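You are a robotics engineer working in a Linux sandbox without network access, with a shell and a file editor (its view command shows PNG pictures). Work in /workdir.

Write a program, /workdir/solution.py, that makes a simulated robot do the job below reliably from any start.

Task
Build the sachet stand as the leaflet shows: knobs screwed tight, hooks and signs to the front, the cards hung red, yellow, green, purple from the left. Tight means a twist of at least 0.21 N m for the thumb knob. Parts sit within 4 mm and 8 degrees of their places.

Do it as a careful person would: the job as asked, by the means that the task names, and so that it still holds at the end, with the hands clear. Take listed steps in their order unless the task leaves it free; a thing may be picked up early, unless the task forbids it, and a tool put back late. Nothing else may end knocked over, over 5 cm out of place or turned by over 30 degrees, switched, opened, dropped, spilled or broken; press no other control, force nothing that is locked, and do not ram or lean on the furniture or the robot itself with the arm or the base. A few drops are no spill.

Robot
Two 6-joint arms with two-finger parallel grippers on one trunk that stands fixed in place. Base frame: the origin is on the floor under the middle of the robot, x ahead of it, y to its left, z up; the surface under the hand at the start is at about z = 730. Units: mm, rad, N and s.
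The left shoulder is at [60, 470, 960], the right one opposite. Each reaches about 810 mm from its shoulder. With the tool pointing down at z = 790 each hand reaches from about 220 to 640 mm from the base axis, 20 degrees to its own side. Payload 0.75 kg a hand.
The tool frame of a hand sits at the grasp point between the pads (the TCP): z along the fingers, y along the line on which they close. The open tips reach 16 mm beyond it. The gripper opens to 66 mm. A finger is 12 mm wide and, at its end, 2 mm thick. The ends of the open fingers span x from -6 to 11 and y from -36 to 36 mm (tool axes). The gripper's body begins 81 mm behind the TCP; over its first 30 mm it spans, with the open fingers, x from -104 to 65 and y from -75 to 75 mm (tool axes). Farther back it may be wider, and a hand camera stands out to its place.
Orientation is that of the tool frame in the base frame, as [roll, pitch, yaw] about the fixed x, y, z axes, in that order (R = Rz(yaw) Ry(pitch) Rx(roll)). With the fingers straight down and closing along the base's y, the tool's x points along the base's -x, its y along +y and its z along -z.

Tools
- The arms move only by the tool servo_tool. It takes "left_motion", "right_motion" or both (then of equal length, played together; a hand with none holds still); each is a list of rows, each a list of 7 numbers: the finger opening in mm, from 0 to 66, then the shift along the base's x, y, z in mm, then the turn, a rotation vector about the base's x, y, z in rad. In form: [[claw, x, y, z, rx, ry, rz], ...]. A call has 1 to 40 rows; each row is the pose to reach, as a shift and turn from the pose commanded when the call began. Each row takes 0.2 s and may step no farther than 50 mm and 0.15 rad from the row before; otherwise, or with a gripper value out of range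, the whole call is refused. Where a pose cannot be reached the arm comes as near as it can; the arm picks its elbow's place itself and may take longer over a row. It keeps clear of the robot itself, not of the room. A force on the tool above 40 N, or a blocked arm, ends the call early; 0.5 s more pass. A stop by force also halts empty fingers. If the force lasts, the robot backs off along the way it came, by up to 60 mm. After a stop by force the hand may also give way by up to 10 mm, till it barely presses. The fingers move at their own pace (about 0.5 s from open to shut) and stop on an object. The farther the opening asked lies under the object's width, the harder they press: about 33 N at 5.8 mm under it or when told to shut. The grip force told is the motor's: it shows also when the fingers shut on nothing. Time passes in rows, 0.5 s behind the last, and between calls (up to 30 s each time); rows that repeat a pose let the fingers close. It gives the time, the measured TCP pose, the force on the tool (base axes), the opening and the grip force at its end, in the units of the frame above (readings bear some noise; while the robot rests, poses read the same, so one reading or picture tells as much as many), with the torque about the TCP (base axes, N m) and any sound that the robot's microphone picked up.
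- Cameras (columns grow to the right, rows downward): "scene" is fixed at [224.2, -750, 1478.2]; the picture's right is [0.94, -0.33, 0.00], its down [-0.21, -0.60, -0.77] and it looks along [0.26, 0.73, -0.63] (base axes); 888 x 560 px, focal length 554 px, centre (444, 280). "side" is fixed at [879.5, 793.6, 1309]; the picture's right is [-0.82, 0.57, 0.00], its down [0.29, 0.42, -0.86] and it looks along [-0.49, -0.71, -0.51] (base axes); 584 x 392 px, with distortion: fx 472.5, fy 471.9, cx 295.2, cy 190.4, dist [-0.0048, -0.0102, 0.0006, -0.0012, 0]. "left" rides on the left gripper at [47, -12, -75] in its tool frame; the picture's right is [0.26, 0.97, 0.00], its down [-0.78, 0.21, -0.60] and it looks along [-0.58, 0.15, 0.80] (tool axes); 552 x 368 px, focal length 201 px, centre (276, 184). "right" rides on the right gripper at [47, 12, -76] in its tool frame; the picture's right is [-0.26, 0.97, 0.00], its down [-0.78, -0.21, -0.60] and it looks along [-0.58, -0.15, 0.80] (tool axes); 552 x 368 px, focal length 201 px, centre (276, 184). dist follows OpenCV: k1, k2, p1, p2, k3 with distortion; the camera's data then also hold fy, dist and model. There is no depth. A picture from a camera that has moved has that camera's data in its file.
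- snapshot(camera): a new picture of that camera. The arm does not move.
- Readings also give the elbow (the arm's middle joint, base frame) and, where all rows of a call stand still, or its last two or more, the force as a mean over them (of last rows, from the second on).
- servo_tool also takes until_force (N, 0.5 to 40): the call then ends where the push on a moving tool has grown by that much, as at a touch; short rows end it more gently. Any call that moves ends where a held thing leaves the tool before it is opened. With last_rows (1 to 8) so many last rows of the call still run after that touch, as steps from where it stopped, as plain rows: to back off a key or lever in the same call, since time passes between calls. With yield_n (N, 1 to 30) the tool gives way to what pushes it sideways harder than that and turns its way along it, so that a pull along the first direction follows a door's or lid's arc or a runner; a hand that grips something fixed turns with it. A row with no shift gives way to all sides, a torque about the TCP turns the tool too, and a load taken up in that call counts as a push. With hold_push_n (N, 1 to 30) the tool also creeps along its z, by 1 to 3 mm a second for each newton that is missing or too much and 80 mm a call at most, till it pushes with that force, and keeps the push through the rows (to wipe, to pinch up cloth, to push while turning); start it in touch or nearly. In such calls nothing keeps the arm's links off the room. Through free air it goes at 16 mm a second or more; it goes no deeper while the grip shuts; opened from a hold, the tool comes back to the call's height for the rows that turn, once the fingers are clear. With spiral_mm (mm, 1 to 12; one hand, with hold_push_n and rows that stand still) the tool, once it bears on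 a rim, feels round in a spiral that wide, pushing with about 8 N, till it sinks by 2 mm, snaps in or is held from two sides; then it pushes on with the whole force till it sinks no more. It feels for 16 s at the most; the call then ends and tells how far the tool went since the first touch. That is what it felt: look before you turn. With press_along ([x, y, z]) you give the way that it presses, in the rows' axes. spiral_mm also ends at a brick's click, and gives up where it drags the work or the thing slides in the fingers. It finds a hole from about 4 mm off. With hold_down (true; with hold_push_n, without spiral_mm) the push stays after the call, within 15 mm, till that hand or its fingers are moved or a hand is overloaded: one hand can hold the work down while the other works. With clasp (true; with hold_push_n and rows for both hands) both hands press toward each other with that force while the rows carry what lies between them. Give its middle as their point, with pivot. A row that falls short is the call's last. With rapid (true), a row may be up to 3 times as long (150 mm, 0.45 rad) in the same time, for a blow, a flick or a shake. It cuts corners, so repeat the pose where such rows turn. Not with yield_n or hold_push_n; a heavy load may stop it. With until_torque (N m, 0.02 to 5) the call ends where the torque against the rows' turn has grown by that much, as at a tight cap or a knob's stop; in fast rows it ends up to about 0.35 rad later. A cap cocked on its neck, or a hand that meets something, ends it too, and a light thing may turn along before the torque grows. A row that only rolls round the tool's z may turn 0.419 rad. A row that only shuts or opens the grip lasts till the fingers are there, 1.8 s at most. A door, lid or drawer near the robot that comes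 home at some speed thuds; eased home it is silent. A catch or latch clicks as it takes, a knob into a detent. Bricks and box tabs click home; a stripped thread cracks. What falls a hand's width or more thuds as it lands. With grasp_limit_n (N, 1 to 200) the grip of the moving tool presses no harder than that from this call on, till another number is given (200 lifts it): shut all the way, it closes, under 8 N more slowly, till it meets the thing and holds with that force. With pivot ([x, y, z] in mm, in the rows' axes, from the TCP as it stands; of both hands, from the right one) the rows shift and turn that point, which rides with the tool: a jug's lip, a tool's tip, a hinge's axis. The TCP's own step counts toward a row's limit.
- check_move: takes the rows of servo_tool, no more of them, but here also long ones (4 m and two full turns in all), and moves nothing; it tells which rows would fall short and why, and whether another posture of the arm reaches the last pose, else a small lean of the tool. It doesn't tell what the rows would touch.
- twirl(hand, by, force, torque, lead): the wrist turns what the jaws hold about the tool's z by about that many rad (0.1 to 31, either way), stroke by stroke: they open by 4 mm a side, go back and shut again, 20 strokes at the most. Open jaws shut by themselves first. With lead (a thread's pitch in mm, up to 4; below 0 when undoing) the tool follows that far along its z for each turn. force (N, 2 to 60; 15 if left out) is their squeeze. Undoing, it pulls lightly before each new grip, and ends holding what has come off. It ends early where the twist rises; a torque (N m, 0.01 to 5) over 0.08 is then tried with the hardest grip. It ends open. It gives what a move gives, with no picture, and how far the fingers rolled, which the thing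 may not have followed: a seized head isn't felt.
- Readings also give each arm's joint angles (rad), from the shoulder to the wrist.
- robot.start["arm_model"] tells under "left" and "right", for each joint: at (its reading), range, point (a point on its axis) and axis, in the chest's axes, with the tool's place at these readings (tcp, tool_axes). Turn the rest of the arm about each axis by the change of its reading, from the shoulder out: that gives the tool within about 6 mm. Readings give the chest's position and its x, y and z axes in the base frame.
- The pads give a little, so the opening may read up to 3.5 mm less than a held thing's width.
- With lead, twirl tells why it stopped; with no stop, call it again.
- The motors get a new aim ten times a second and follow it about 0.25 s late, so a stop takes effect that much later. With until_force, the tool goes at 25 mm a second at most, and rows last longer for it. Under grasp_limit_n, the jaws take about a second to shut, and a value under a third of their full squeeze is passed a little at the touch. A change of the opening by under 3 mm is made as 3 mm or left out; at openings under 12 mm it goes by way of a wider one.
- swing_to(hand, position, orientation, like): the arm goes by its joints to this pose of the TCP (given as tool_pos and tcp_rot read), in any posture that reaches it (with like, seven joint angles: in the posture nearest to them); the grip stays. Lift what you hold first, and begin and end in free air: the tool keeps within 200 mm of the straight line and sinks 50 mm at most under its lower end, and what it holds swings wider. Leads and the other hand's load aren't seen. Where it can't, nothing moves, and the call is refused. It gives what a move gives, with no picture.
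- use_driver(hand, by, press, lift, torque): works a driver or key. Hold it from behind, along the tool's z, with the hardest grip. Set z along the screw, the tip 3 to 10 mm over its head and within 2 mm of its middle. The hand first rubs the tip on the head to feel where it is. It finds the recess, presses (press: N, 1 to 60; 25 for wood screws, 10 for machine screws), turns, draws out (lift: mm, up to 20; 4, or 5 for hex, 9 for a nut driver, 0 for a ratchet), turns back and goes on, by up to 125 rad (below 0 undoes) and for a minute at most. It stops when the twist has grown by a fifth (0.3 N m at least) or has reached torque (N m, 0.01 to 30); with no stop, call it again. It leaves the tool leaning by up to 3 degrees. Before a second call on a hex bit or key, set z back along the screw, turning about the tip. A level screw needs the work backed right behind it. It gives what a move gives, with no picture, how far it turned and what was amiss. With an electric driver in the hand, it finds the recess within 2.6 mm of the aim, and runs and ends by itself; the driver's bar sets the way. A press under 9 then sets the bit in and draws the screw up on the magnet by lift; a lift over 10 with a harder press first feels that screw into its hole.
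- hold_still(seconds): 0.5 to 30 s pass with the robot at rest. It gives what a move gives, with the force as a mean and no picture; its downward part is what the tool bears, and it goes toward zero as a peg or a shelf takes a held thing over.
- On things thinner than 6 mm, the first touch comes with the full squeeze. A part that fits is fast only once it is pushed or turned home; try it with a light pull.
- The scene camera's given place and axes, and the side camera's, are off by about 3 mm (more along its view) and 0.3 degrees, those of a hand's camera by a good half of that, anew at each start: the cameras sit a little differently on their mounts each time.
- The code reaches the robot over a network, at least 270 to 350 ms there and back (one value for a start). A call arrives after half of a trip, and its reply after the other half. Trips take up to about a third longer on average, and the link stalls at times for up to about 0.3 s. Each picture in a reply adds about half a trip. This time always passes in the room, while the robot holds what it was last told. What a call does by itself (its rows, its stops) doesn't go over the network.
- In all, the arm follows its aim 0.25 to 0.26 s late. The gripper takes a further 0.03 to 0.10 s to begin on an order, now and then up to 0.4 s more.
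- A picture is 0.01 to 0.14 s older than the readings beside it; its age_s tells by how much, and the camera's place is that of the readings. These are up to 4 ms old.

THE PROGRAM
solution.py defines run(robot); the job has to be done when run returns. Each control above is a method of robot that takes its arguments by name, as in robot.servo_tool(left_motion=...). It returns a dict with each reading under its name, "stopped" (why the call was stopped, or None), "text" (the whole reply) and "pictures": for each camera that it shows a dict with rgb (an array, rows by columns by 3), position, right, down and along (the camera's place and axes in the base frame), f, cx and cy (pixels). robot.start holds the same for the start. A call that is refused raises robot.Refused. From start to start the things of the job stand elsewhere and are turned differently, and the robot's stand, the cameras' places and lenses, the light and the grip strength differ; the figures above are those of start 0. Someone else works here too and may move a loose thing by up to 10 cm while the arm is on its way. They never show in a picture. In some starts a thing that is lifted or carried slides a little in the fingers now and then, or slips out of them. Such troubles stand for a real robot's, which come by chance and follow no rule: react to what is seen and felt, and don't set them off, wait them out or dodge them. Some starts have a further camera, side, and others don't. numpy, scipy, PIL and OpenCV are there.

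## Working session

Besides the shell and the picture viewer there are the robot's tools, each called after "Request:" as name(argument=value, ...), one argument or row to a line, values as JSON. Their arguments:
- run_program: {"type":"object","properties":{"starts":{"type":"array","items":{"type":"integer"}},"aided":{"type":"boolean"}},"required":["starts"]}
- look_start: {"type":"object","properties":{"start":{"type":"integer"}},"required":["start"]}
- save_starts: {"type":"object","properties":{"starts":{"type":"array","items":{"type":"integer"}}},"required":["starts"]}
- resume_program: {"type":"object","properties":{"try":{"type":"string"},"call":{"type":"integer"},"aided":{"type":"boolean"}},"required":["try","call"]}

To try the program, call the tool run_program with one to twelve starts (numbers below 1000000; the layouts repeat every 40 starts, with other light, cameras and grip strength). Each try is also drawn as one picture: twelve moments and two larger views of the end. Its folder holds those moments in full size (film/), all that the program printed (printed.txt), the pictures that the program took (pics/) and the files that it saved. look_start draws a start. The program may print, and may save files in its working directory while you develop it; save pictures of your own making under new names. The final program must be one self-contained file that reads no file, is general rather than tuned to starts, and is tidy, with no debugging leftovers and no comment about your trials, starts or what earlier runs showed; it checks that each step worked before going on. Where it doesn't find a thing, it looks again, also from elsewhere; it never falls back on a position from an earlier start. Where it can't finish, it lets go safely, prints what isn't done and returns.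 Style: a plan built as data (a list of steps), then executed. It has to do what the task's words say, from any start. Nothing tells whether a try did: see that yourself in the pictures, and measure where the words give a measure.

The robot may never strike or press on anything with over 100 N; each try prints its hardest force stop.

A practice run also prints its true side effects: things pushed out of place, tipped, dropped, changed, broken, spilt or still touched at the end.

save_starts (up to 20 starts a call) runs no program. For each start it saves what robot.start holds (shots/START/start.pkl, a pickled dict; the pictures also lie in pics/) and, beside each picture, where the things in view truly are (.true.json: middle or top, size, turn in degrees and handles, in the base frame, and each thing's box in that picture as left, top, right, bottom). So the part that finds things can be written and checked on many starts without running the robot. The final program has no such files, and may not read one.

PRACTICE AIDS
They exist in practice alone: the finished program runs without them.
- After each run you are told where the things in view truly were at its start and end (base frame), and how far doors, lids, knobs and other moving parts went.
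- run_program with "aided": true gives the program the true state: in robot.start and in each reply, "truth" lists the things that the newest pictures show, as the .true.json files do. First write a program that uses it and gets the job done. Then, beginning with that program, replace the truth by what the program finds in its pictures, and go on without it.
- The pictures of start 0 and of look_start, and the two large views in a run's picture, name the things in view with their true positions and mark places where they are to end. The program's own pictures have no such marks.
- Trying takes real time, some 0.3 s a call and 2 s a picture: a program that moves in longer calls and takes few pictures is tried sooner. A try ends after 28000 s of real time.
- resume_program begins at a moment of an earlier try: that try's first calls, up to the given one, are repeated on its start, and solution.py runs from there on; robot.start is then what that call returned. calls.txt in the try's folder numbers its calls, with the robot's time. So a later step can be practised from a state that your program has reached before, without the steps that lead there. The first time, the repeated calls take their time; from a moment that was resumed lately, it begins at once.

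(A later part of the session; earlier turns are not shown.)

```bash
cd /workdir; cat src/z_job.py
```

```text
# ---------------------------------------------------------------- the job

LEFT, RIGHT = 0, 1


@dataclass
class Errand:
    """A part on its way: the hand and the grip that carry it, and the seat that it goes to next."""
    name: str
    hand: str
    grip: int
    seat: Seat
    tries: int = 0
    delivered: bool = False


class Job(CardWork):
    def __init__(self, robot):
        super().__init__(robot)
        self.fitted, self.seats, self.shunned, self.errand = {}, {}, [], None

    def spare(self, kind):
        return [n for n in self.things() if kind_of(n) == kind and n not in self.fitted.values()]

    def unsettle(self):
        """Whatever was touched may have given way a little: the frame sways in its sockets, the hooks in their holes."""
        for name, seat in self.seats.items():
            if kind_of(name) == "hook":
                self.presume(name, seat)
        for name in BASES:
            self.estimate.loosen(name, spread(0.5, 0, 0, 0.15))
        if "bar" in self.fitted:
            self.estimate.loosen("bar", spread(1.5, 0.1, 0.1, 0.3))
            for side in (LEFT, RIGHT):
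                self.estimate.loosen(self.fitted["post", side], spread(0, 0.4, 0, 0), pose(POST_LENGTH * Z))

    def hook_under(self, name):
        parent = self.estimate.frames[name].parent
        return parent if parent and kind_of(parent) == "hook" else None

    def freed(self, name):
        """The pose in which a part has come free of where it is."""
        if self.hook_under(name):
            return self.pose(name) @ card_seat(self.hook_under(name)).approach(22)
        return shifted(self.pose(name), (KINDS[kind_of(name)].snug + 8) * Z)

    def pick_up(self, names, goals, relays):
        """Takes the part that has the easiest way."""
        names = [self.errand.name] if self.errand else names
        ways = {n: self.way_for(n, self.freed(n), goals, relays, self.shunned) for n in names}
        name = min(ways, key=lambda n: ways[n][0])
        if ways[name][0] == np.inf:
            raise NoWay(f"no hand can take the {name} to its place")
        (hand, number, seat), kind, hook = ways[name][1][0], KINDS[kind_of(name)], self.hook_under(name)
        self.errand = Errand(name, hand, number, seat)
        self.shunned.append((name, hand, number))
        self.park(OTHER[hand])
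        self.unsettle()
        home = Seat(self.estimate.frames[name].parent, self.estimate.frames[name].base, kind.snug)
        self.take(hand, name, kind.grips[number])
        try:
            self.unhang(hand, hook) if hook else self.lift(hand, kind.snug, 25)
        except Stuck:
            self.let_go(hand, home)
            raise
        if name == "bar":
            self.watch(hand, [], ("scene", "side"))

    def handiest(self, hand, seats):
        """The seat that suits the arm best with the part as it is held, if any does."""
        arm, obstacles = self.arms[hand], self.obstacles(hand, [OTHER[hand]])
        seats = [seat for seat in seats if self.headroom(hand, seat) is not None]
        tools = lambda seat: [self.tool_for(hand, seat.frame(self.estimate) @ seat.approach(height)) for height in (10, 24)]
        strains = [seat.toll + sum(self.strain(hand, T, arm.gap + 16, obstacles) for T in tools(seat)) for seat in seats]
        return seats[int(np.argmin(strains))] if min(strains, default=np.inf) < np.inf else None

    def resting_places(self, name, attitudes):
        return [seat for attitude in attitudes for seat in self.free_places(name, attitude, 50)]

    def reconsider(self, errand, seats):
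        """A part that will not go into its seat is tried another way round, then in another seat, then laid down.

        From either of those places it is taken anew, with another grip.
        """
        choices = [[errand.seat, *filter(errand.seat.shares, seats)],
                   [seat for seat in seats if not seat.shares(errand.seat)],
                   self.resting_places(errand.name, KINDS[kind_of(errand.name)].attitudes)]
        first = (errand.tries - 2 + self.turned_in(errand.hand)) % 3
        seat = next(filter(None, (self.handiest(errand.hand, some) for some in choices[first:] + choices[:first])), None)
        if seat and not seat.shares(errand.seat):
            self.shunned += [(errand.name, errand.hand, errand.grip)] * 2
        errand.seat = seat or errand.seat
        self.park(OTHER[errand.hand])

    def bring(self, role, names, goals, relays):
        """Takes one of these parts to one of the goals. It goes on from wherever an earlier attempt left the part."""
        if ("post", RIGHT) not in self.fitted and self.displaced():
            self.bring_foot()
        for _ in range(6):
            if len(self.free_hands()) == 2:
                if self.errand and self.errand.delivered and self.still_seated(self.errand.name, self.errand.seat):
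                    return self.tick_off(role)
                self.pick_up(names, goals, relays)
            errand = self.errand
            errand.tries += 1
            if errand.tries > 1:
                self.reconsider(errand, relays(errand.name) + goals)
            self.unsettle()
            getattr(self, errand.seat.skill)(errand.hand, errand.seat)
            errand.delivered = any(map(errand.seat.shares, goals))
            self.let_go(errand.hand, errand.seat)
            if errand.delivered:
                return self.tick_off(role)
        raise Trouble(f"the {self.errand.name} does not get to its place")

    def still_seated(self, name, seat):
        """Takes another look at a part that did not seem to sit in its seat; only clear evidence counts against it."""
        if self.refound != name:
            self.refind(name)
        found, evidence, sits = self.estimate.save(), self.borne_out(name, self.views), self.sits(name, seat)
        self.presume(name, seat)
        if sits or self.borne_out(name, self.views) > max(evidence - 1.5, 0.6 * evidence):
            return True
        self.estimate.restore(found)
        return False

    def tick_off(self, role):
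        name, seat = self.errand.name, self.errand.seat
        self.fitted[role], self.seats[name], self.errand, self.shunned, self.misses = name, seat, None, [], 0

    def vacant(self, seats):
        """Those of the seats that hold no part."""
        parts = np.array([self.pose(n)[:3, 3] for n in self.things() if n not in BASES])
        return [seat for seat in seats if norm(parts - seat.frame(self.estimate)[:3, 3], axis=1).min() > 14]

    def fit_sign(self, name):
        goals = [SIGN_SEATS[name]]
        self.bring(name, [name], goals, lambda name: self.vacant(rack_seats(goals, SIGN_RACKS[name], 14)))

    def fit_post(self, side):
        goals = socket_seats(side)
        relays = (socket_seats(LEFT) if side == RIGHT else []) + rack_seats(goals, POST_RACK, 35)
        self.bring(("post", side), self.spare("post"), goals, lambda name: self.vacant(relays))

    def fit_bar(self):
        self.bring("bar", ["bar"], [stud_seat(SOCKETS[RIGHT][0])], self.free_places)
        for side in (LEFT, RIGHT):
            post = self.fitted["post", side]
            R = self.estimate.relative(post, "bar")[:3, :3]
            self.estimate.put(post, "bar", pose((SOCKETS[side][0], 0, 0), R) @ pose(-POST_LENGTH * Z), np.zeros(6))
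            self.estimate.loosen(post, spread(0.4, 0.8, 0.2, 1.5), pose(POST_LENGTH * Z))

    def fit_knob(self, side):
        goals = knob_seats(self.fitted["post", side])
        self.bring(("knob", side), self.spare("knob"), goals, lambda name: self.vacant(KNOB_PERCHES))

    def tighten(self, side):
        self.unsettle()
        self.screw(self.fitted["knob", side])

    def fit_hook(self, number):
        *holes, goal = [hole_seat("bar", x, HOOK_Y, BAR_THICKNESS) for x in HOOK_HOLES[:number + 1]]
        holes += [hole_seat("left tray", *guess.base[:3, 3]) for guess in HOOK_RACK]
        self.bring(("hook", number), self.spare("hook"), [goal], lambda name: self.vacant(holes) + self.side_places(name))

    def side_places(self, name):
        """Other places for a hook that lies on its side or its back."""
        up = self.pose(name)[2, :3]
        return [seat for attitude in LYING if attitude[2] @ up > 0.7 for seat in self.free_places(name, attitude)]

    def fit_card(self, number):
        goal, *hooks = [card_seat(self.fitted["hook", n]) for n in range(number, 4)]
        self.bring(("card", number), [COLOURS[number] + " card"], [goal], lambda name: self.vacant(hooks))

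    def inspect(self):
        """Looks the stand over for parts that have left their seats."""
        self.unsettle()
        self.look_afresh()
        middle = apply(self.pose("bar"), (0, -20, -40))
        self.view(middle, 300, [self.view(middle, 300, (), HANDS, X - Z)], HANDS, X - Z)
        loose = {name: seat for name, seat in self.seats.items() if kind_of(name) in ("plate", "hook", "card", "header")}
        for name, seat in loose.items():
            self.presume(name, seat)
        for name in [name for name in loose if self.borne_out(name, self.views) < 0]:
            if not self.still_seated(name, loose[name]):
                raise Trouble(f"the {name} has left its place")

    def clear_hands(self):
        for hand in HANDS:
            self.park(hand)

    def withdraw(self, hand):
        """Takes the strain off a hand and draws it back from whatever it is near."""
        arm = self.arms[hand]
        self.rest(hand)
        if not arm.held and arm.opening == 0:
            self.fingers(hand, float(np.clip(arm.gap + 16, 20, 66)))
        for _ in range(3 if arm.held == "bar" else 1):
            if self.clearance(hand, [arm.q], self.obstacles(hand))[0] > 12:
                return
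            if not arm.held:
                self.slide(hand, within_reach(hand, backed(arm.true_pose(), 40), 600))
            elif kind_of(arm.held) == "card":
                self.slide(hand, shifted(arm.true_pose(), -45 * self.pose(arm.held)[:3, 1]))
            else:
                self.lift(hand, KINDS[kind_of(arm.held)].snug)

    def recover(self, trouble):
        for hand in HANDS:
            self.withdraw(hand)
        self.witness = ()
        for name in set(BASES) & set(self.things()):
            self.estimate.loosen(name, NUDGE)
        self.look_afresh()
        if isinstance(trouble, Lost):
            self.refind(trouble.name)
        if isinstance(trouble, NoWay) and self.displaced():
            with suppress(NoWay):
                self.bring_foot()

    def put_aside(self, hand):
        """Lays the held part down on the free place, and in the way, that suit the arm best."""
        name = self.arms[hand].held
        if name:
            seats = self.resting_places(name, [LEVEL, *LYING])
            height = lambda seat: apply(seat.place, middle_of(name))[2]
            seat = self.handiest(hand, [replace(seat, toll=seat.toll + height(seat)) for seat in seats])
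            if seat:
                self.set_down(hand, seat)
                self.fingers(hand, min(self.arms[hand].gap + 16, 66))
                self.release(hand, None)
                self.back_off(hand, name)

    def stand_down(self):
        """Lets go and takes the hands clear, as far as that can be done."""
        for action, hand in product((self.withdraw, self.put_aside) * 3 + (self.park,), HANDS):
            with suppress(Trouble, self.robot.Refused):
                action(hand)

    def carry_out(self, step):
        """Tries a step until it has worked; tells whether it has."""
        trouble = None
        for _ in range(step.attempts):
            try:
                if trouble:
                    self.recover(trouble)
                self.roll_call(self.snap("scene"))
                step.action(self, *step.arguments)
                return True
            except (Trouble, self.robot.Refused) as error:
                trouble = error
                print(f"{step.title}: {error}")
        return False


@dataclass
class Step:
    title: str
    action: callable
    arguments: tuple = ()
    attempts: int = 12


SIDES = {"right": RIGHT, "left": LEFT}
PLAN = [
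    Step("find the trays, the foot and the parts", Job.survey),
    Step("bring the foot within reach", Job.bring_foot),
    Step("put the price plate into its holder", Job.fit_sign, ("plate",)),
    *(Step(f"stand the {word} post in its socket", Job.fit_post, (side,)) for word, side in SIDES.items()),
    Step("lay the cross bar on the posts", Job.fit_bar),
    *(step for word, side in SIDES.items() for step in (Step(f"set the {word} knob on its stud", Job.fit_knob, (side,)),
                                                        Step(f"screw the {word} knob tight", Job.tighten, (side,)))),
    *(Step(f"put a hook into hole {number + 1}", Job.fit_hook, (number,)) for number in (3, 2, 1, 0)),
    *(Step(f"hang the {colour} card", Job.fit_card, (number,)) for number, colour in enumerate(COLOURS)),
    Step("put the header into the bar's slot", Job.fit_sign, ("header",)),
    Step("see that all parts have kept their places", Job.inspect, attempts=2),
    Step("take the hands clear", Job.clear_hands)]


def run(robot):
    job, steps = Job(robot), list(PLAN)
    while steps and job.carry_out(steps[0]):
        steps.pop(0)
    if steps:
        job.stand_down()
        print("Not done:", "; ".join(step.title for step in steps))
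    else:
        print("The stand is built.")
```

```bash
cd /workdir; cat src/i_find.py
```

```text
# ---------------------------------------------------------------- finding things

GAZE = unit([0, -0.33, 1])
VIEWS = [f"view {i}" for i in range(4)]
NUDGE = spread(7, 0, 0, 1.8)


@dataclass
class Rest:
    """One way for a thing to lie: its turn, the height of its middle over the table, and the doubt about both."""
    attitude: np.ndarray
    height: float
    lift: float = 0.1
    tilts: tuple = (0.05, 0.05)
    yaws: tuple = (-180, 180)


LEVEL = np.eye(3)
RESTS = {
    "foot": [Rest(LEVEL, 25)],
    "left tray": [Rest(LEVEL, 21.5, yaws=(-125, -55))],
    "right tray": [Rest(LEVEL, 19, yaws=(-125, -55))],
    "bar": [Rest(LEVEL, 18, 5, (13, 2.5))],
    "knob": [Rest(LEVEL, 16, 0.3, (0.5, 0.5), (0, 45))],
    "post": [Rest(Rx(np.pi / 2), 14, 4, (2, 3))],
    "plate": [], "header": [], "card": [],
    "hook": [Rest(Rx(rad(12)), 17, 3, (6, 2)), Rest(Ry(rad(95)), 17, 5, (6, 8)), Rest(Ry(rad(-95)), 17, 5, (6, 8))]}


@dataclass(eq=False)
class Guess:
    """A pose on a parent, and its doubt in the axes of another pose; the picture is the one that it was found in."""
    parent: str
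    base: np.ndarray
    doubt: np.ndarray
    about: np.ndarray = field(default_factory=pose)
    picture: Picture = None


@dataclass
class Suspicion:
    """That a thing has made about this move, with this doubt in the axes of a pose; both are given in its own frame."""
    doubt: np.ndarray
    about: np.ndarray = field(default_factory=pose)
    move: np.ndarray = field(default_factory=pose)
    margin: float = 0.11

    def raise_about(self, estimate, name):
        estimate.frames[name].base = estimate.frames[name].base @ self.move
        estimate.loosen(name, self.doubt, self.about)


Outlook = namedtuple("Outlook", "cost hand pose way", defaults=(None, None, None))
Trial = namedtuple("Trial", "merit verdicts guess pose state")
cost_of = merit_of = itemgetter(0)


def slants(tilts, apart):
    """Directions that lean from straight down by these degrees, all round."""
    return [Rz(rad(toward)) @ Ry(-rad(tilt)) @ -Z for tilt in tilts for toward in range(0, 360, apart)]


def kind_of(name):
    return next((word for word in name.split() if word in RESTS), name)


def middle_of(name):
    points = corners(SHAPES[name].boxes).reshape(-1, 3)
    return (points.min(0) + points.max(0)) / 2


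def discrepancy(name, A, B):
    """How far apart two poses put a thing; a knob looks the same turned, and so does a post."""
    probes = corners(SHAPES[name].boxes[:1])[0] if kind_of(name) != "hook" else WIRE
    probes = probes * (Z if kind_of(name) in ("knob", "post") else 1)
    return norm(apply(A, probes) - apply(B, probes), axis=1).max()


def sweep(picture, eye, name, rest, centre, reach):
    """Scores a thing's colours and edges against a picture at every place and yaw of a patch of table; gives the best."""
    shape, middle, back = SHAPES[name], middle_of(name), inv(eye)
    size = norm(corners(shape.boxes)[..., :2] - middle[:2], axis=2).max()
    step = float(np.clip(size / 25 + 1.2, 2.5, 9))
    grid = np.stack(np.meshgrid(*(np.arange(-r, r + 1, step) for r in np.broadcast_to(reach, 2)), [0]), -1).reshape(-1, 3)
    shifts, centre = (grid @ back[:3, :3].T).astype(np.float32), np.r_[centre[:2], TABLE + rest.height]
    scale = max(0.6 * step * picture.f / norm(centre - eye[:3, 3]), 1.3)
    kinds, paints = np.unique(shape.samples[:, 12].astype(int)), np.unique(shape.spots[:, 6].astype(int))
    nearness = np.exp(-0.5 * (np.arange(256) / 4 / scale) ** 2) - 0.35
    layers = [(100 * nearness).astype(np.int8)[picture.edge_distance(MATERIALS[m], b)]
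              for m in kinds for b in range(DIRECTIONS)]
    layers += [(100 * cv2.dilate(picture.material(MATERIALS[m]), None) - 60).astype(np.int8) for m in paints]
    layers = np.stack([np.pad(layers.pop(0) * (picture.blocked == 0), 1) for _ in range(len(layers))])
    (width, height), random, found = picture.size + 2, np.random.default_rng(0), []

    def read(points, alive, first, tangents=None):
        """Reads a layer at each point; for an edge's point, the one so much farther on as its direction asks."""
        points = points.astype(np.float32) + shifts[alive, None]
        u, v = (points[..., k] / np.maximum(points[..., 2], 10) for k in (0, 1))
        column = np.clip(u * picture.f + picture.centre[0] + 1.5, 0, width - 1).astype(np.int32)
        row = np.clip(v * picture.f + picture.centre[1] + 1.5, 0, height - 1).astype(np.int32)
        if tangents is not None:
            angle = np.arctan2(u * tangents[2] - tangents[0], tangents[1] - v * tangents[2])
            first = first + (angle * DIRECTIONS / 2 / np.pi + DIRECTIONS + 0.5).astype(np.int32) % DIRECTIONS
        return layers.ravel()[(first * height + row) * width + column] / 100

    for yaw in np.arange(*rad(rest.yaws), 1.4 * step / size):
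        R = Rz(yaw) @ rest.attitude
        T = pose(centre - R @ middle, R)
        C, alive, scores = back @ T, np.arange(len(grid)), np.zeros(len(grid))
        spots, s = shape.turned_to(inv(C)[:3, 3]), facing(picture, name, shape, C)
        if len(spots):
            first = len(kinds) * DIRECTIONS + np.searchsorted(paints, spots[:, 6])
            scores += 0.6 * read(apply(C, spots[:, :3]), alive, first).mean(1)
            alive = np.flatnonzero(scores > min(scores.max() - 0.2, np.percentile(scores, 97)))
        s = s.only(~hidden(inv(C)[:3, 3], s.points, shape.solids))
        s = s.only(random.permutation(len(s.points))[:130])
        weights = s.weights * np.where(s.outline, 1, 0.4)
        for some in (slice(20), slice(20, None)):
            tangents = (s.tangents[some] @ C[:3, :3].T * s.sides[some, None]).astype(np.float32).T
            first = np.searchsorted(kinds, s.materials[some]) * DIRECTIONS
            scores[alive] += read(apply(C, s.points[some]), alive, first, tangents) @ weights[some] / weights.sum()
            alive = alive[np.argsort(-scores[alive])[:len(alive) // 6 + 60]]
        found += [(scores[i], shifted(T, grid[i])) for i in alive[:40]]
    return found, step, size


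class Finding(Cell):
    refound, witness = None, ()

    def park(self, hand):
        """Takes a hand out of the other's way."""
        T = leaning((260, -400 * SIDE[hand], 1060))
        if norm(self.arms[hand].true_pose()[:3, 3] - T[:3, 3]) > 60:
            self.travel(hand, T)

    def strain(self, hand, T, gap, obstacles):
        """How ill a tool pose suits an arm; infinite where the arm cannot take it. The fingertips may come close."""
        arm = self.arms[hand]
        q = arm.solve(T)
        if joint_room(q) < 0.02 or q[2] < 0.42:
            return np.inf
        room = separation(arm.boxes(q, gap), obstacles)
        room[:len(SLACK)] += SLACK
        if room.min() < 3:
            return np.inf
        lacks = [(40, 0.3 - joint_room(q)), (300, 0.06 - joint_room(q)), (25, STRAIGHT - q[2]), (40, 0.75 - q[2]),
                 (10, 0.45 - q[4]), (0.6, 14 - room[2 * len(FINGER):].min()), (0.4, 8 - room.min())]
        return sum(weight * max(lack, 0) for weight, lack in lacks)

    def outlooks(self, hand, point, distance, way, cost):
        """The tool poses at which a hand's camera looks that way at a point, each with its cost."""
        arm, mount = self.arms[hand], self.estimate.frames[hand].base
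        level = Rotation.align_vectors([way], [mount[:3, :3] @ GAZE])[0].as_matrix()
        for roll in rad(np.arange(0, 360, 30)):
            R = turn(roll * way) @ level
            T = pose(point - distance * way - R @ mount[:3, 3], R)
            q = arm.solve(T)
            if joint_room(q) > 0.1:
                yield Outlook(cost + 3 * np.abs(q - arm.q).max(), hand, T, way)

    def easiest(self, outlooks, obstacles):
        """The outlook that costs least with its strain; it should keep well clear of its hand's obstacles."""
        best = Outlook(np.inf)
        for cost, hand, T, way in sorted(outlooks, key=cost_of):
            arm = self.arms[hand]
            if cost < best.cost and (room := self.clearance(hand, [arm.solve(T)], obstacles[hand])[0]) > 21:
                cost += 5 * max(35 - room, 0) + self.strain(hand, T, arm.gap, obstacles[hand])
                best = min(best, Outlook(cost, hand, T, way), key=cost_of)
        return best

    def vantage(self, point, distance, used, hands, wish):
        """Takes a hand's camera to where it sees a point from a direction not yet used."""
        outlooks = []
        for way in (-Z, *slants((18, 35, 50), 45)):
            cost = 0.3 * angle_between(way, wish) + sum(max(40 - angle_between(way, other), 0) for other in used)
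            outlooks += [outlook for hand in hands for outlook in self.outlooks(hand, point, distance, way, cost)]
        best = self.easiest(outlooks, {hand: self.obstacles(hand, [OTHER[hand]]) for hand in hands})
        if not best.hand:
            raise Trouble("no camera gets a view there")
        self.park(OTHER[best.hand])
        self.travel(best.hand, best.pose)
        return best

    def keep(self, picture):
        """Holds on to a picture for later searches; a hand's picture gets a frame of its own, where its camera was."""
        if picture.name in HANDS:
            names = [view.name for view in self.views if view.name not in self.grey]
            name = next((n for n in VIEWS if n not in names), None) or names[0]
            self.estimate.put(name, picture.name, np.eye(4), np.zeros(6))
            self.estimate.attach(name, None)
            picture.name = name
        self.views = [view for view in self.views if view.name != picture.name] + [picture]
        return picture

    def take_in(self, picture):
        return self.look(picture.name, self.things(), picture)

    def view(self, point, distance, used=(), hands=HANDS, wish=-Z):
        outlook = self.vantage(point, distance, used, hands, wish)
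        self.take_in(self.keep(self.snap(outlook.hand)))
        return outlook.way

    def look_afresh(self):
        self.views = []
        for camera in self.overviews:
            self.take_in(self.keep(self.snap(camera)))

    def lineage(self, name):
        """A thing and what it rests on, from the table up."""
        parent = self.estimate.frames[name].parent
        return (self.lineage(parent) if parent in SHAPES else []) + [name]

    def company(self, name):
        """A thing and all that rests on it."""
        return [name] + [n for n in self.things() if name in self.lineage(n)[:-1]]

    def surroundings(self, name):
        """The room that other things take; a tray or the foot would push the parts aside."""
        others = [n for n in self.things() if name not in self.lineage(n) and (n in BASES or name not in BASES)]
        return np.concatenate([TRUNK, *(placed(self.pose(n), SHAPES[n].boxes) for n in others)])

    def guesses(self, picture, name, centre, reach):
        """The likeliest few poses of a thing that differ from each other and leave room for the other things."""
        others, middle, found, out = self.surroundings(name), middle_of(name), [], []
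        for rest in RESTS[kind_of(name)]:
            poses, step, size = sweep(picture, self.pose(picture.name), name, rest, centre, reach)
            doubt = np.r_[0.6 * step, 0.6 * step, rest.lift, rad(rest.tilts), step / size]
            about = pose(middle, rest.attitude.T)
            found += [(score, Guess(None, T, doubt, about, picture), 3 * step, step + rest.lift) for score, T in poses]
        for score, guess, apart, overlap in sorted(found, key=lambda f: -f[0])[:400]:
            if len(out) < 4 and score > 0.05 and all(discrepancy(name, guess.base, other.base) > apart for other in out):
                if separation(placed(guess.base, SHAPES[name].boxes), others).min() > -2 - overlap:
                    out.append(guess)
        return out

    def evidence(self, picture, fit):
        """How well a picture bears the fitted things out by their edges and colours: above zero for them, below against."""
        colours = np.concatenate([self.estimate.likeness(picture, name, fit.step) for name in fit.counts])
        weight = min(len(colours), 8)
        share = (12 * fit.share + weight * colours.sum() / max(len(colours), 1)) / (12 + weight)
        return (share - 0.6) * np.sqrt(sum(fit.counts.values()))

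    def judge(self, name, guess):
        """Takes a guess for true and fits it to the kept pictures; gives what each of them says to it."""
        estimate, verdicts = self.estimate, []
        estimate.put(name, guess.parent, guess.base, np.zeros(6), SHAPES[name])
        estimate.loosen(name, guess.doubt, guess.about)
        if guess.picture in self.views:
            estimate.ride(name, guess.picture.name)
        for picture in sorted(self.views[::-1], key=lambda view: view is not guess.picture):
            fit = estimate.fit(picture, self.company(name))
            verdicts.append(self.evidence(picture, fit) * (0.6 if picture.name in self.grey else 1))
            if verdicts[-1] > 0:
                estimate.accept(fit)
            elif sum(verdicts) < -1:
                break
        return np.array(verdicts)

    def trial(self, name, guess):
        """Judges a guess and takes it back again. One that leaves no room for the other things counts for nothing."""
        before, verdicts = self.estimate.save(), self.judge(name, guess)
        if guess.picture and separation(placed(self.pose(name), SHAPES[name].boxes), self.surroundings(name)).min() < -6:
            verdicts = np.array([-2.0])
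        trial = Trial(verdicts.sum() + 1.5 * bool(guess.parent), verdicts, guess, self.pose(name), self.estimate.save())
        self.estimate.restore(before)
        return trial

    def decide(self, name, guesses, enough):
        """Keeps the guess that two pictures bear out better than any rival. Gives the best pose, and if it was kept.

        The bar has the same outline both ways round, so its best guess is tried the other way as well.
        """
        if name not in self.estimate.frames:
            self.estimate.put(name, None, np.eye(4), np.zeros(6), SHAPES[name])
            self.estimate.frames[name].shown = False
        if not guesses:
            return None, False
        trials = [self.trial(name, guess) for guess in guesses]
        guesses[:] = [trial.guess for trial in trials if trial.verdicts.sum() >= -1]
        if name == "bar":
            guess = max(trials, key=merit_of).guess
            trials.append(self.trial(name, replace(guess, base=guess.base @ pose(R=Rz(np.pi)))))
        merit, verdicts, _, T, after = max(trials, key=merit_of)
        rivals = [rival.merit for rival in trials if 9 < discrepancy(name, T, rival.pose)
                  and separation(placed(T, SHAPES[name].boxes), placed(rival.pose, SHAPES[name].boxes)).min() < 0]
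        kept = merit > enough and (verdicts > 0.3).sum() > (enough > 2) and merit - max(rivals, default=0) > enough / 4
        if kept:
            self.estimate.restore(after)
        return (T if merit > 1 else None), kept

    def locate(self, name, centre, reach, seats=()):
        """Finds a thing in one of some seats or anywhere in a patch of table, looking from elsewhere as long as in doubt."""
        guesses, searched, used = list(seats), [], []
        size = np.ptp(corners(SHAPES[name].boxes).reshape(-1, 3), axis=0).max()
        for attempt in range(6):
            best, kept = self.decide(name, guesses, 3.5) if attempt == 0 and seats else (None, False)
            if not kept:
                for view in self.views[::-1]:
                    if view not in searched and (size > 250 or view.name not in self.grey) and len(guesses) < 10:
                        guesses += self.guesses(view, name, centre, reach)
                        searched.append(view)
                best, kept = self.decide(name, guesses, 3.5 if attempt < 4 else 2)
            if kept:
                return
            aim = np.r_[centre[:2] + 0.5 * np.multiply(reach, ring(0, 0, attempt > 0, 3)[attempt % 3]), TABLE]
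            aim = aim if best is None else apply(best, middle_of(name))
            used.append(self.view(aim, 240 + 0.5 * size if best is not None else 400, used, self.free_hands()))
        raise Trouble(f"the {name} is not to be seen")

    def free_hands(self):
        return [hand for hand in HANDS if not self.arms[hand].held]

    def suspect(self, pictures, name, suspicions):
        """Adds much doubt about a thing where it then fits the pictures clearly better, as it does when it has shifted.

        A picture that the thing fits poorly in any case counts for little.
        """
        estimate, before, trials = self.estimate, self.estimate.save(), []
        for suspicion in (Suspicion(np.zeros(6), margin=0), *suspicions):
            suspicion.raise_about(estimate, name)
            doubted, fits = estimate.save(), []
            for picture in pictures:
                fits.append(estimate.fit(picture, self.company(name), 3 if trials else 1))
                if fits[-1].merit > 0.51:
                    estimate.accept(fits[-1])
            if not trials or self.in_touch(name):
                counts = [sum(fit.counts.values()) for fit in fits]
                trials.append(([fit.merit for fit in fits], counts, suspicion.margin, doubted))
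            estimate.restore(before)
        merits, counts, margins, states = zip(*trials)
        merits = np.average(merits, 1, np.sqrt(np.min(counts, 0) + 0.01) * np.maximum(np.max(merits, 0) - 0.5, 0.03))
        best = np.argmax(np.r_[merits[0], np.where(merits > 0.6, merits - margins, 0)[1:]])
        estimate.restore(states[best])
        return best > 0

    def in_touch(self, name):
        """A held thing has to be between the pads."""
        pads = [placed(arm.true_pose(), PADS) for arm in self.arms.values() if arm.held == name]
        return all(separation(placed(self.pose(name), SHAPES[name].boxes), pad).min() < 4 for pad in pads)

    def roll_call(self, picture):
        """Makes sure that a picture does not show a tray or the foot to have been moved."""
        estimate = self.estimate
        for name in sorted(set(BASES) & set(self.things()) - {self.refound}):
            T, here, before = self.pose(name), estimate.fit(picture, self.company(name)), estimate.save()
            if here.counts[name] < 30 or here.merit > 0.66:
                continue
            places = [(max(here.merit + 0.15, 0.66), 0.0)]
            for guess in self.guesses(picture, name, apply(T, middle_of(name)), 115):
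                estimate.put(name, None, guess.base, np.zeros(6))
                estimate.loosen(name, guess.doubt, guess.about)
                there = estimate.fit(picture, self.company(name))
                way = discrepancy(name, T, estimate.pose(name, there.step))
                places.append((there.merit * (there.counts[name] >= 30) - 0.05 * (way > 25), way))
                estimate.restore(before)
            if max(places)[1] > 25:
                raise Lost(name, "has been moved")
            if max(places)[1] and picture.name not in self.overviews:
                estimate.loosen(name, NUDGE)

    def borne_out(self, name, pictures):
        return sum(self.evidence(picture, self.estimate.fit(picture, self.company(name))) for picture in pictures)

    def verify(self, pictures, name, marks, doubt):
        """Fits a thing and its neighbours to pictures, and makes sure that it is there. A post's outline hides its turn."""
        doubt = np.r_[doubt[:5], doubt[5] * (kind_of(name) != "post")]
        self.suspect(pictures, name, [Suspicion(doubt, pose(middle_of(name), self.pose(name)[:3, :3].T))])
        for picture in pictures:
            self.look(picture.name, marks, picture)
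        if self.borne_out(name, pictures) < -1.2 and name != self.refound:
            raise Lost(name)
        self.refound = None

    def settle_on_trays(self):
        """Loose parts that lie on a tray ride with it."""
        for tray, name in product(TRAYS, set(self.things()) - set(BASES)):
            point = apply(self.estimate.relative(name, tray), middle_of(name)) - SHAPES[tray].boxes[0, 0]
            if not self.estimate.frames[name].parent and np.all(np.abs(point[:2]) < SHAPES[tray].boxes[0, 4, :2]):
                self.estimate.attach(name, tray)

    def refind(self, name):
        """Looks afresh for a thing, and for what it lay on: where it was last known, in its seat, and all around."""
        self.view(apply(self.pose(name), middle_of(name)), 340, (), self.free_hands())
        for thing in self.lineage(name):
            frame = self.estimate.frames[thing]
            seats = [Guess(frame.parent, frame.base, spread(12, 0.05, 0.1, 4) if thing in BASES else spread(2, 1, 1, 2))]
            seats += [self.homes[thing, frame.parent]] if (thing, frame.parent) in self.homes else []
            if thing == name or self.borne_out(thing, self.views) < 1.5:
                self.locate(thing, apply(self.pose(thing), middle_of(thing)), 150, seats)
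        self.settle_on_trays()
        self.refound = name


# ---------------------------------------------------------------- the first look round

POST_RACK = [Guess("left tray", pose((x, 0, 8)), spread(0.4, 0.5, 0.1, 1)) for x in (-35, 35)]
HOOK_RACK = [Guess("left tray", pose((-30 + 48 * i, -155, 22), Rx(rad(3))), spread(0.4, 1.5, 0.4, 2)) for i in range(4)]
CARD_RACK = [Guess("right tray", pose((x, 125, 8)), spread(0.5, 1, 0.1, 1)) for x in (-96, -32, 32, 96)]
SIGN_RACKS = {name: [Guess("right tray", pose((0, y, 8)), spread(0.4, 1, 0.1, 0.4))]
              for name, y in (("plate", -90), ("header", 0))}
TABLE_TOP = boxes_from([((150, 1200), (-1500, 1500), (TABLE - 60, TABLE))])
UNSEEN = boxes_from([((230, 1200), (-1500, 1500), (TABLE, 965)), ((560, 1200), (-1500, 1500), (TABLE, 1040))])
BASES = {"right tray": ((450, -380), (170, 230)), "left tray": ((450, 280), (170, 230)), "foot": ((450, -50), (210, 260))}


class Survey(Finding):
    def spot_on(self, name, x, y):
        return apply(self.pose(name), (x, y, 8))

    def survey(self):
        """Finds everything. Nothing that an earlier attempt took for true is kept, for it may be why that one failed."""
        for hand in HANDS if self.things() else ():
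            self.park(hand)
        for name in self.things():
            self.estimate.frames[name].shown = False
        self.fixed, self.unsurveyed = np.concatenate([TABLE_TOP, UNSEEN]), set(TRAYS)
        self.find_bases()
        self.find_edge()
        self.survey_right_tray()
        self.survey_left_tray()
        self.settle_on_trays()

    def take_bearings(self, hand, points):
        """Learns an arm's errors anew from views of these points. One view may fit the wrong edges; all together do not."""
        self.arms[hand].forget_errors()
        views = [self.keep(self.snap(self.vantage(point, 420, (), [hand], -Z).hand)) for point in points]
        before, trials = self.estimate.save(), []
        for order in [views, views[::-1]] * 2:
            merit = sum((fit.merit - 0.5) * np.sqrt(sum(fit.counts.values())) for fit in map(self.take_in, order))
            trials.append((merit, self.estimate.save()))
            self.estimate.restore(before)
        self.estimate.restore(max(trials, key=merit_of)[1])

    def find_bases(self):
        """Finds the trays and the foot, first with the fixed cameras and then from closer by."""
        self.look_afresh()
        for name, (centre, reach) in BASES.items():
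            self.decide(name, [g for view in self.views for g in self.guesses(view, name, np.array(centre), reach)], 1.5)
        for name in self.overviews + self.things():
            self.estimate.loosen(name, NUDGE if name in BASES else MOUNTING * (name in self.overviews))
        for hand, arm in self.arms.items():
            self.slide(hand, shifted(arm.true_pose(), (1065 - arm.true_pose()[2, 3]) * Z), 30)
        places = {name: apply(self.pose(name), middle_of(name)) if name in self.things() else np.r_[centre, TABLE]
                  for name, (centre, _) in BASES.items()}
        for hand in ("right", "left"):
            self.take_bearings(hand, [places[hand + " tray"], 0.25 * places[hand + " tray"] + 0.75 * places["foot"]])
        for name, (centre, reach) in BASES.items():
            seats = [Guess(None, self.pose(name), spread(12, 0.05, 0.1, 2))] if name in self.things() else []
            self.locate(name, np.array(centre), reach, seats)

    def find_edge(self):
        """Finds where the table ends before the trays, and keeps the arms from the leaflet and the rest of the table."""
        trays = np.array([corners(placed(self.pose(n), SHAPES[n].boxes[:1]))[0] for n in TRAYS])
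        front, back, middle = trays[..., 0].min(), trays[..., 0].max(), trays[..., 1].mean()
        guesses = [Guess(None, pose((front - d, middle, TABLE)), [9, 0, 0.3, 0, 0, 0.01]) for d in (20, 45, 70)]
        before, trials = self.estimate.save(), []
        for guess in guesses:
            trials.append((self.judge("edge", guess).sum(), self.pose("edge")[0, 3]))
            self.estimate.restore(before)
        merit, edge = max(trials)
        self.edge = min(edge, front - 10) if merit > 2 else front - 15
        self.fixed = np.concatenate([TABLE_TOP, boxes_from([
            ((back + 40, 1200), (middle - 280, middle + 280), (TABLE, 1020)),
            ((back + 170, 1200), (-1500, 1500), (TABLE, 1500)),
            ((edge, 1200), (-1500, trays[..., 1].min() - 70), (TABLE, 930)),
            ((edge, 1200), (trays[..., 1].max() + 260, 1500), (TABLE, 1100))])])

    def survey_right_tray(self):
        centre = self.spot_on("right tray", 0, 20)
        self.view(self.spot_on("right tray", 0, 90) + 60 * Z, 300, (), ["right"], X - Z)
        self.roll_call(self.views[-1])
        for name, seats in SIGN_RACKS.items():
            self.locate(name, centre, 200, seats)
        for colour in COLOURS:
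            self.locate(colour + " card", centre, 200, CARD_RACK)
        self.unsurveyed.discard("right tray")

    def survey_left_tray(self):
        way = self.view(self.spot_on("left tray", 30, -130), 300, (), ["left"])
        self.view(self.spot_on("left tray", -30, -130), 320, [way], ["left"])
        self.roll_call(self.views[-1])
        for i, seat in enumerate(POST_RACK, 1):
            self.locate(f"post {i}", self.spot_on("left tray", 0, -60), 200, [seat])
        loose = [i for i, seat in enumerate(HOOK_RACK, 1) if not self.decide(f"hook {i}", [seat], 3.5)[1]]
        for i in (1, 2):
            self.locate(f"knob {i}", self.spot_on("left tray", 90, -30), 120)
        self.locate("bar", self.spot_on("left tray", -70, -110), (190, 120))
        for i in loose:
            name, seat = f"hook {i}", HOOK_RACK[i - 1]
            self.locate(name, apply(self.pose("left tray") @ seat.base, middle_of(name)), 120, [seat])
        self.unsurveyed.discard("left tray")
```

```bash
cd /workdir; cat src/o_knobs.py src/p_cards.py src/j_hands.py; cat runs/056_start112/printed.txt; cat runs/056_start111/printed.txt
```

```text
# ---------------------------------------------------------------- the knobs

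PITCH, LEAD_IN, THREAD, FACE = 1.25, 5.0, 6.9, np.pi / 4
BITING, TIGHT = 0.25, 0.45
KNOB_PERCHES = [Seat("bar", flat(x, -2, BAR_THICKNESS, k * np.pi / 2), 0, play=(2, 0.5, 0.3, 8), skill="set_down")
                for x in (-108, -62, 0, 62, 108) for k in range(4)]


def knob_seats(post):
    return [Seat(post, flat(0, 0, STUD_TOP - LEAD_IN, k * np.pi / 2), LEAD_IN, rub=(3.5, 3.5), press=3, dip=3, force=5,
                 play=(0.5, 1, 1.5, 4)) for k in range(4)]


class KnobWork(BarWork):
    def knob_gap(self, name):
        return self.estimate.relative(name, "bar")[2, 3] - BAR_THICKNESS

    def straddle(self, name):
        """Puts the fingers of the better placed hand round a knob, on its axis and with the wrist wound back."""
        frame = self.estimate.frames[name]
        frame.base = frame.base @ pose(R=Rotation.align_vectors([self.pose(name)[2, :3]], [Z])[0].as_matrix())
        height = 20.0 - self.knob_gap(name)
        options = []
        for hand in HANDS:
            obstacles = self.obstacles(hand, [name, OTHER[hand]])
            for grip in (pose((0, 0, height), Rz(k * FACE) @ DOWN) for k in range(8)):
                T = self.pose(name) @ grip
                wrist = SIDE[hand] * self.arms[hand].solve(T)[5]
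                options.append((self.strain(hand, T, 42, obstacles) + 40 * abs(wrist + 2.42), hand, grip))
        cost, hand, grip = min(options, key=lambda option: option[0])
        if cost == np.inf:
            raise NoWay(f"no hand can turn the {name}")
        self.park(OTHER[hand])
        self.reach_for(hand, name, grip, 42)
        return hand

    def wind(self, hand, room, free):
        """Turns a gripped knob by one stroke, freely at first and then in short steps. Tells whether it has come to a stop.

        The twist that is read includes the wrist's friction, and a weak grip rides over the corners before it reads much.
        """
        arm, bites = self.arms[hand], 0
        end = SIDE[hand] * arm.q[5] + room
        if free > 0.5:
            self.roll(hand, min(free, room), until_torque=0.2)
        for _ in range(30):
            left = end - SIDE[hand] * arm.q[5]
            if bites > 1 or left < 0.07:
                break
            slipped = self.roll(hand, min(0.14 if bites else 0.26, left))
            bites += sum([arm.twist > BITING, arm.twist > TIGHT, bool(slipped and bites)])
        if arm.twist > 0.15:
            self.roll(hand, -arm.twist / STIFFNESS[5] * 1000)
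        return bites > 1

    def stroke_room(self, hand):
        """How far the wrist can still roll clockwise, in whole faces of a knob."""
        return (HIGHEST[5] - 0.12 - SIDE[hand] * self.arms[hand].q[5]) // FACE * FACE

    def unscrew(self, hand, angle):
        while angle > 0:
            way = min(angle, SIDE[hand] * self.arms[hand].q[5] + HIGHEST[5] - 0.12)
            self.fingers(hand, 0)
            self.roll(hand, -way)
            self.fingers(hand, 42)
            angle -= way
            if angle > 0:
                self.roll(hand, min(6 * FACE, self.stroke_room(hand)))

    def screw(self, name):
        """Screws a knob down until it stops. If it stops above the bar it has caught askew, and is turned back."""
        hand = self.straddle(name)
        arm, turned = self.arms[hand], 0.0
        start, room = arm.q[5], self.stroke_room(hand)
        for _ in range(16):
            if not 24 < self.fingers(hand, 0) < 31:
                raise Trouble(f"the fingers did not close on the {name}")
            free = min(self.knob_gap(name) - 0.55, THREAD - turned / (2 * np.pi) * PITCH)
            stopped = self.wind(hand, room, free / PITCH * 2 * np.pi)
            stroke = SIDE[hand] * (arm.q[5] - start)
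            turned += stroke
            self.fingers(hand, 42)
            if not stopped:
                self.roll(hand, -np.round(stroke / FACE) * FACE)
            self.estimate.loosen(name, spread(0.1, 0.1, 1.2, 10))
            self.look(hand, [name, "bar"])
            if stopped and self.knob_gap(name) > 3.5:
                self.unscrew(hand, turned + 0.5)
                raise Trouble(f"the {name} has caught askew")
            if stopped:
                return self.back_off(hand, name)
        raise Trouble(f"the {name} does not get tight")


# ---------------------------------------------------------------- the cards

TIP_Y, HANG_Y, HANGING, THREADING = WIRE[2, 1], -36.0, 137.7, 128.0
ABOVE_WIRE = lattice((-16, -11, 11, 16), [0], (7, 12, 17)) + WIRE[1, 2] * Z


class Wire(Seat):
    """A card's seat on a hook: it hangs plumb, halfway along the wire."""

    def frame(self, estimate):
        hole = apply(estimate.pose(self.on), self.place[:3, 3])
        return flat(*hole[:2], hole[2] - HANGING, yaw_of(estimate.pose("bar")))

    def approach(self, height, *_):
        return pose((0, TIP_Y - HANG_Y - height - 6, WIRE[2, 2] - WIRE[1, 2] + HANGING - THREADING))


def card_seat(hook, y=HANG_Y):
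    place = pose((0, y, np.interp(y, WIRE[::-1, 1], WIRE[::-1, 2])))
    return Wire(hook, place, 0, (0, 0, HANGING), play=(3, 2, 1, 6), care=(1, 0.2, 1), skill="hang")


class CardWork(KnobWork):
    def on_wire(self, hand, hook, y, rise=HANGING - THREADING):
        """The tool's pose with the held card at that place along a hook's wire, raised so that the wire is in mid hole."""
        return self.tool_for(hand, shifted(card_seat(hook, y).frame(self.estimate), rise * Z))

    def along_wire(self, name, hook):
        return apply(self.estimate.relative(name, hook), (0, 0, THREADING))[1]

    def run_along(self, hand, hook, end):
        """Moves the held card along the wire, to that place."""
        start = self.along_wire(self.arms[hand].held, hook)
        places = np.linspace(start, end, int(abs(end - start) / 4.5) + 2)
        self.follow(hand, [self.arms[hand].solve(self.on_wire(hand, hook, y)) for y in places[int(end > start):]])

    def threaded(self, hand, hook):
        """Tells whether the wire has gone through the held card's hole.

        A card that meets the wire's tip bends the arm and tips the stand back. One that passes under the wire shows the
        witness none of its colour above it.
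        """
        name, before = self.arms[hand].held, self.estimate.save()
        self.estimate.loosen("bar", [0, 0, 0, rad(2.5), 0, 0], pose(-POST_LENGTH * Z))
        picture = self.snap(OTHER[hand] if self.witness else "scene")
        fit = self.look(picture.name, self.company("bar"), picture)
        self.look(hand, self.company("bar"))
        y = self.along_wire(name, hook)
        pixels = self.estimate.visible(picture, hook, ABOVE_WIRE + y * Y, None, 2.1)[1]
        seen = fit.share > 0.55 and sample(picture.material(name.split()[0]), pixels).sum() >= 0.3 * len(pixels)
        self.estimate.restore(before)
        return y > TIP_Y + 7 and (seen or not self.witness)

    def hang(self, hand, seat):
        """Runs the card's hole along the wire from its tip, then lowers the card till it all but hangs."""
        arm, hook, marks = self.arms[hand], seat.on, self.near(seat.on, 200)
        self.travel(hand, self.on_wire(hand, hook, TIP_Y - 28))
        self.call_witness(hand, seat)
        self.watch(hand, marks, () if self.witness else ("scene", "side"), True)
        self.slide(hand, self.on_wire(hand, hook, TIP_Y - 10), 6)
        for _ in range(3):
            self.watch(hand, marks, (), self.misses > 0)
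            goal, point = self.on_wire(hand, hook, TIP_Y - 10), self.held_point(hand, (0, 0, THREADING))
            within = tolerance(1.8, 4, 3, axis=self.pose("bar")[:3, 1])
            if arm.fewest_joints(goal, point, within)[1] < 1.3:
                break
            self.settle(hand, goal, within, point, 3)
        self.run_along(hand, hook, TIP_Y + 16)
        if self.threaded(hand, hook):
            self.run_along(hand, hook, HANG_Y)
            return self.slide(hand, self.on_wire(hand, hook, HANG_Y, 4), 3)
        self.unhang(hand, hook)
        self.estimate.put(arm.held, arm.tool, arm.taken, spread(1, 0.5))
        self.miss(hand, seat)
        raise Trouble("the wire has missed the card's hole")

    def unhang(self, hand, hook):
        self.run_along(hand, hook, TIP_Y - 28)


# ---------------------------------------------------------------- taking hold and letting go

PAD, STANDOFF = np.array([2.5, 0, 5.0]), 27.0


def grip_at(point, closing, approach):
    """The tool's pose in a thing's frame, with the middle of the pads at that point."""
    y, z = unit(closing), unit(approach)
    R = np.c_[np.cross(y, z), y, z]
    return pose(point - R @ PAD, R)


def backed(T, distance):
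    return T @ pose((0, 0, -distance))


class Hands(Survey):
    def near(self, name, radius=260):
        """The things around one thing, itself first."""
        middle = self.pose(name)[:3, 3]
        return [name] + [n for n in self.things() if n != name and norm(self.pose(n)[:2, 3] - middle[:2]) < radius]

    def standing_off(self, hand, name, T, distance):
        """Readings up to that far back from a tool pose, as the arm's length and the room allow."""
        arm, obstacles = self.arms[hand], self.obstacles(hand, [name, OTHER[hand]])
        for far in np.arange(distance, STANDOFF, -9):
            q = arm.solve(within_reach(hand, backed(T, far)))
            if joint_room(q) > 0.02 and self.clearance(hand, [q], obstacles, arm.opening)[0] > 6:
                return q
        return arm.solve(backed(T, STANDOFF))

    def reach_for(self, hand, name, grip, opening):
        """Brings the open fingers round a thing."""
        arm = self.arms[hand]
        arm.opening = opening
        self.travel(hand, arm.pose_at(self.standing_off(hand, name, self.pose(name) @ grip, 2 * STANDOFF)))
        picture = self.snap(hand)
        self.roll_call(picture)
        self.verify([picture], name, self.near(name), spread(10, 2, 1, 6))
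        self.slide(hand, backed(self.pose(name) @ grip, STANDOFF))
        self.look(hand, self.near(name))
        self.settle(hand, backed(self.pose(name) @ grip, STANDOFF), tolerance(2, 5, 2, axis=arm.true_pose()[:3, 2]), PAD, 2)
        self.slide(hand, self.pose(name) @ grip, 8)
        if self.settle(hand, self.pose(name) @ grip, tolerance(1.3, 1.5, 2, axis=arm.true_pose()[:3, 2]), PAD, 3) > 4:
            raise Lost(name, "keeps the fingers off")

    def back_off(self, hand, name):
        """Draws the open fingers straight back from a thing, and then a little farther."""
        start = self.arms[hand].true_pose()
        path = self.line(hand, backed(start, STANDOFF), 9)
        self.follow(hand, path + list(np.linspace(path[-1], self.standing_off(hand, name, start, 1.8 * STANDOFF), 3)[1:]))

    def take(self, hand, name, grip):
        """Closes the fingers on a thing; from then on it rides with the tool, flat between the pads."""
        arm, estimate = self.arms[hand], self.estimate
        self.reach_for(hand, name, grip.skew @ grip.pose, grip.opening)
        if not max(grip.width - 3.6, 0.4 * grip.width) < self.fingers(hand, 0) < grip.width + 2.5:
            raise Lost(name, "is not between the fingers")
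        estimate.frames[name].base = estimate.frames[name].base @ grip.skew
        estimate.attach(name, arm.tool)
        arm.held, arm.grasp = name, arm.gap
        self.align_with_pads(hand, grip.pose)
        arm.taken = estimate.relative(name, arm.tool)

    def align_with_pads(self, hand, grip):
        arm, estimate = self.arms[hand], self.estimate
        name, pads = arm.held, pose(PAD)
        estimate.loosen(name, [0.5, 3, 0.5, rad(5), rad(1.2), rad(5)], grip @ pads)
        for _ in range(2):
            off = inv(pads) @ estimate.relative(name, arm.tool) @ grip @ pads
            A = np.zeros((6, len(estimate.P)))
            A[:, estimate.frames[name].columns] = adjoint(inv(grip @ pads))
            estimate.observe(A[1::2], -np.r_[off[:3, 3], rotvec(off[:3, :3])][1::2], [0.25, rad(0.7), rad(0.7)])

    def tool_for(self, hand, T):
        """The tool's pose at which the held thing has this pose."""
        arm = self.arms[hand]
        return T @ inv(self.estimate.relative(arm.held, arm.tool))
stand the left post in its socket: the post 2 is not where it was
screw the left knob tight: the fingers did not close on the knob 2
screw the left knob tight: the knob 2 is not where it was
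screw the left knob tight: the post 2 is not to be seen
screw the left knob tight: the knob 2 is not where it was
screw the left knob tight: the post 2 is not to be seen
screw the left knob tight: the knob 2 is not where it was
screw the left knob tight: the post 2 is not to be seen
screw the left knob tight: the knob 2 is not where it was
screw the left knob tight: the post 2 is not to be seen
screw the left knob tight: the knob 2 is not where it was
screw the left knob tight: the post 2 is not to be seen
screw the left knob tight: the knob 2 is not where it was
Not done: screw the left knob tight; put a hook into hole 4; put a hook into hole 3; put a hook into hole 2; put a hook into hole 1; hang the red card; hang the yellow card; hang the green card; hang the purple card; put the header into the bar's slot; see that all parts have kept their places; take the hands clear
find the trays, the foot and the parts: the red card is not to be seen
find the trays, the foot and the parts: the plate is not to be seen
hang the red card: the red card slipped out of the fingers
hang the red card: the red card is not to be seen
hang the red card: the red card is not between the fingers
hang the red card: the red card is not to be seen
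hang the red card: the red card is not between the fingers
hang the red card: the red card is not to be seen
hang the red card: the red card is not between the fingers
hang the red card: the red card is not to be seen
hang the red card: the red card is not between the fingers
hang the red card: the red card is not to be seen
hang the red card: the red card is not between the fingers
hang the red card: the red card is not to be seen
Not done: hang the red card; hang the yellow card; hang the green card; hang the purple card; put the header into the bar's slot; see that all parts have kept their places; take the hands clear
```

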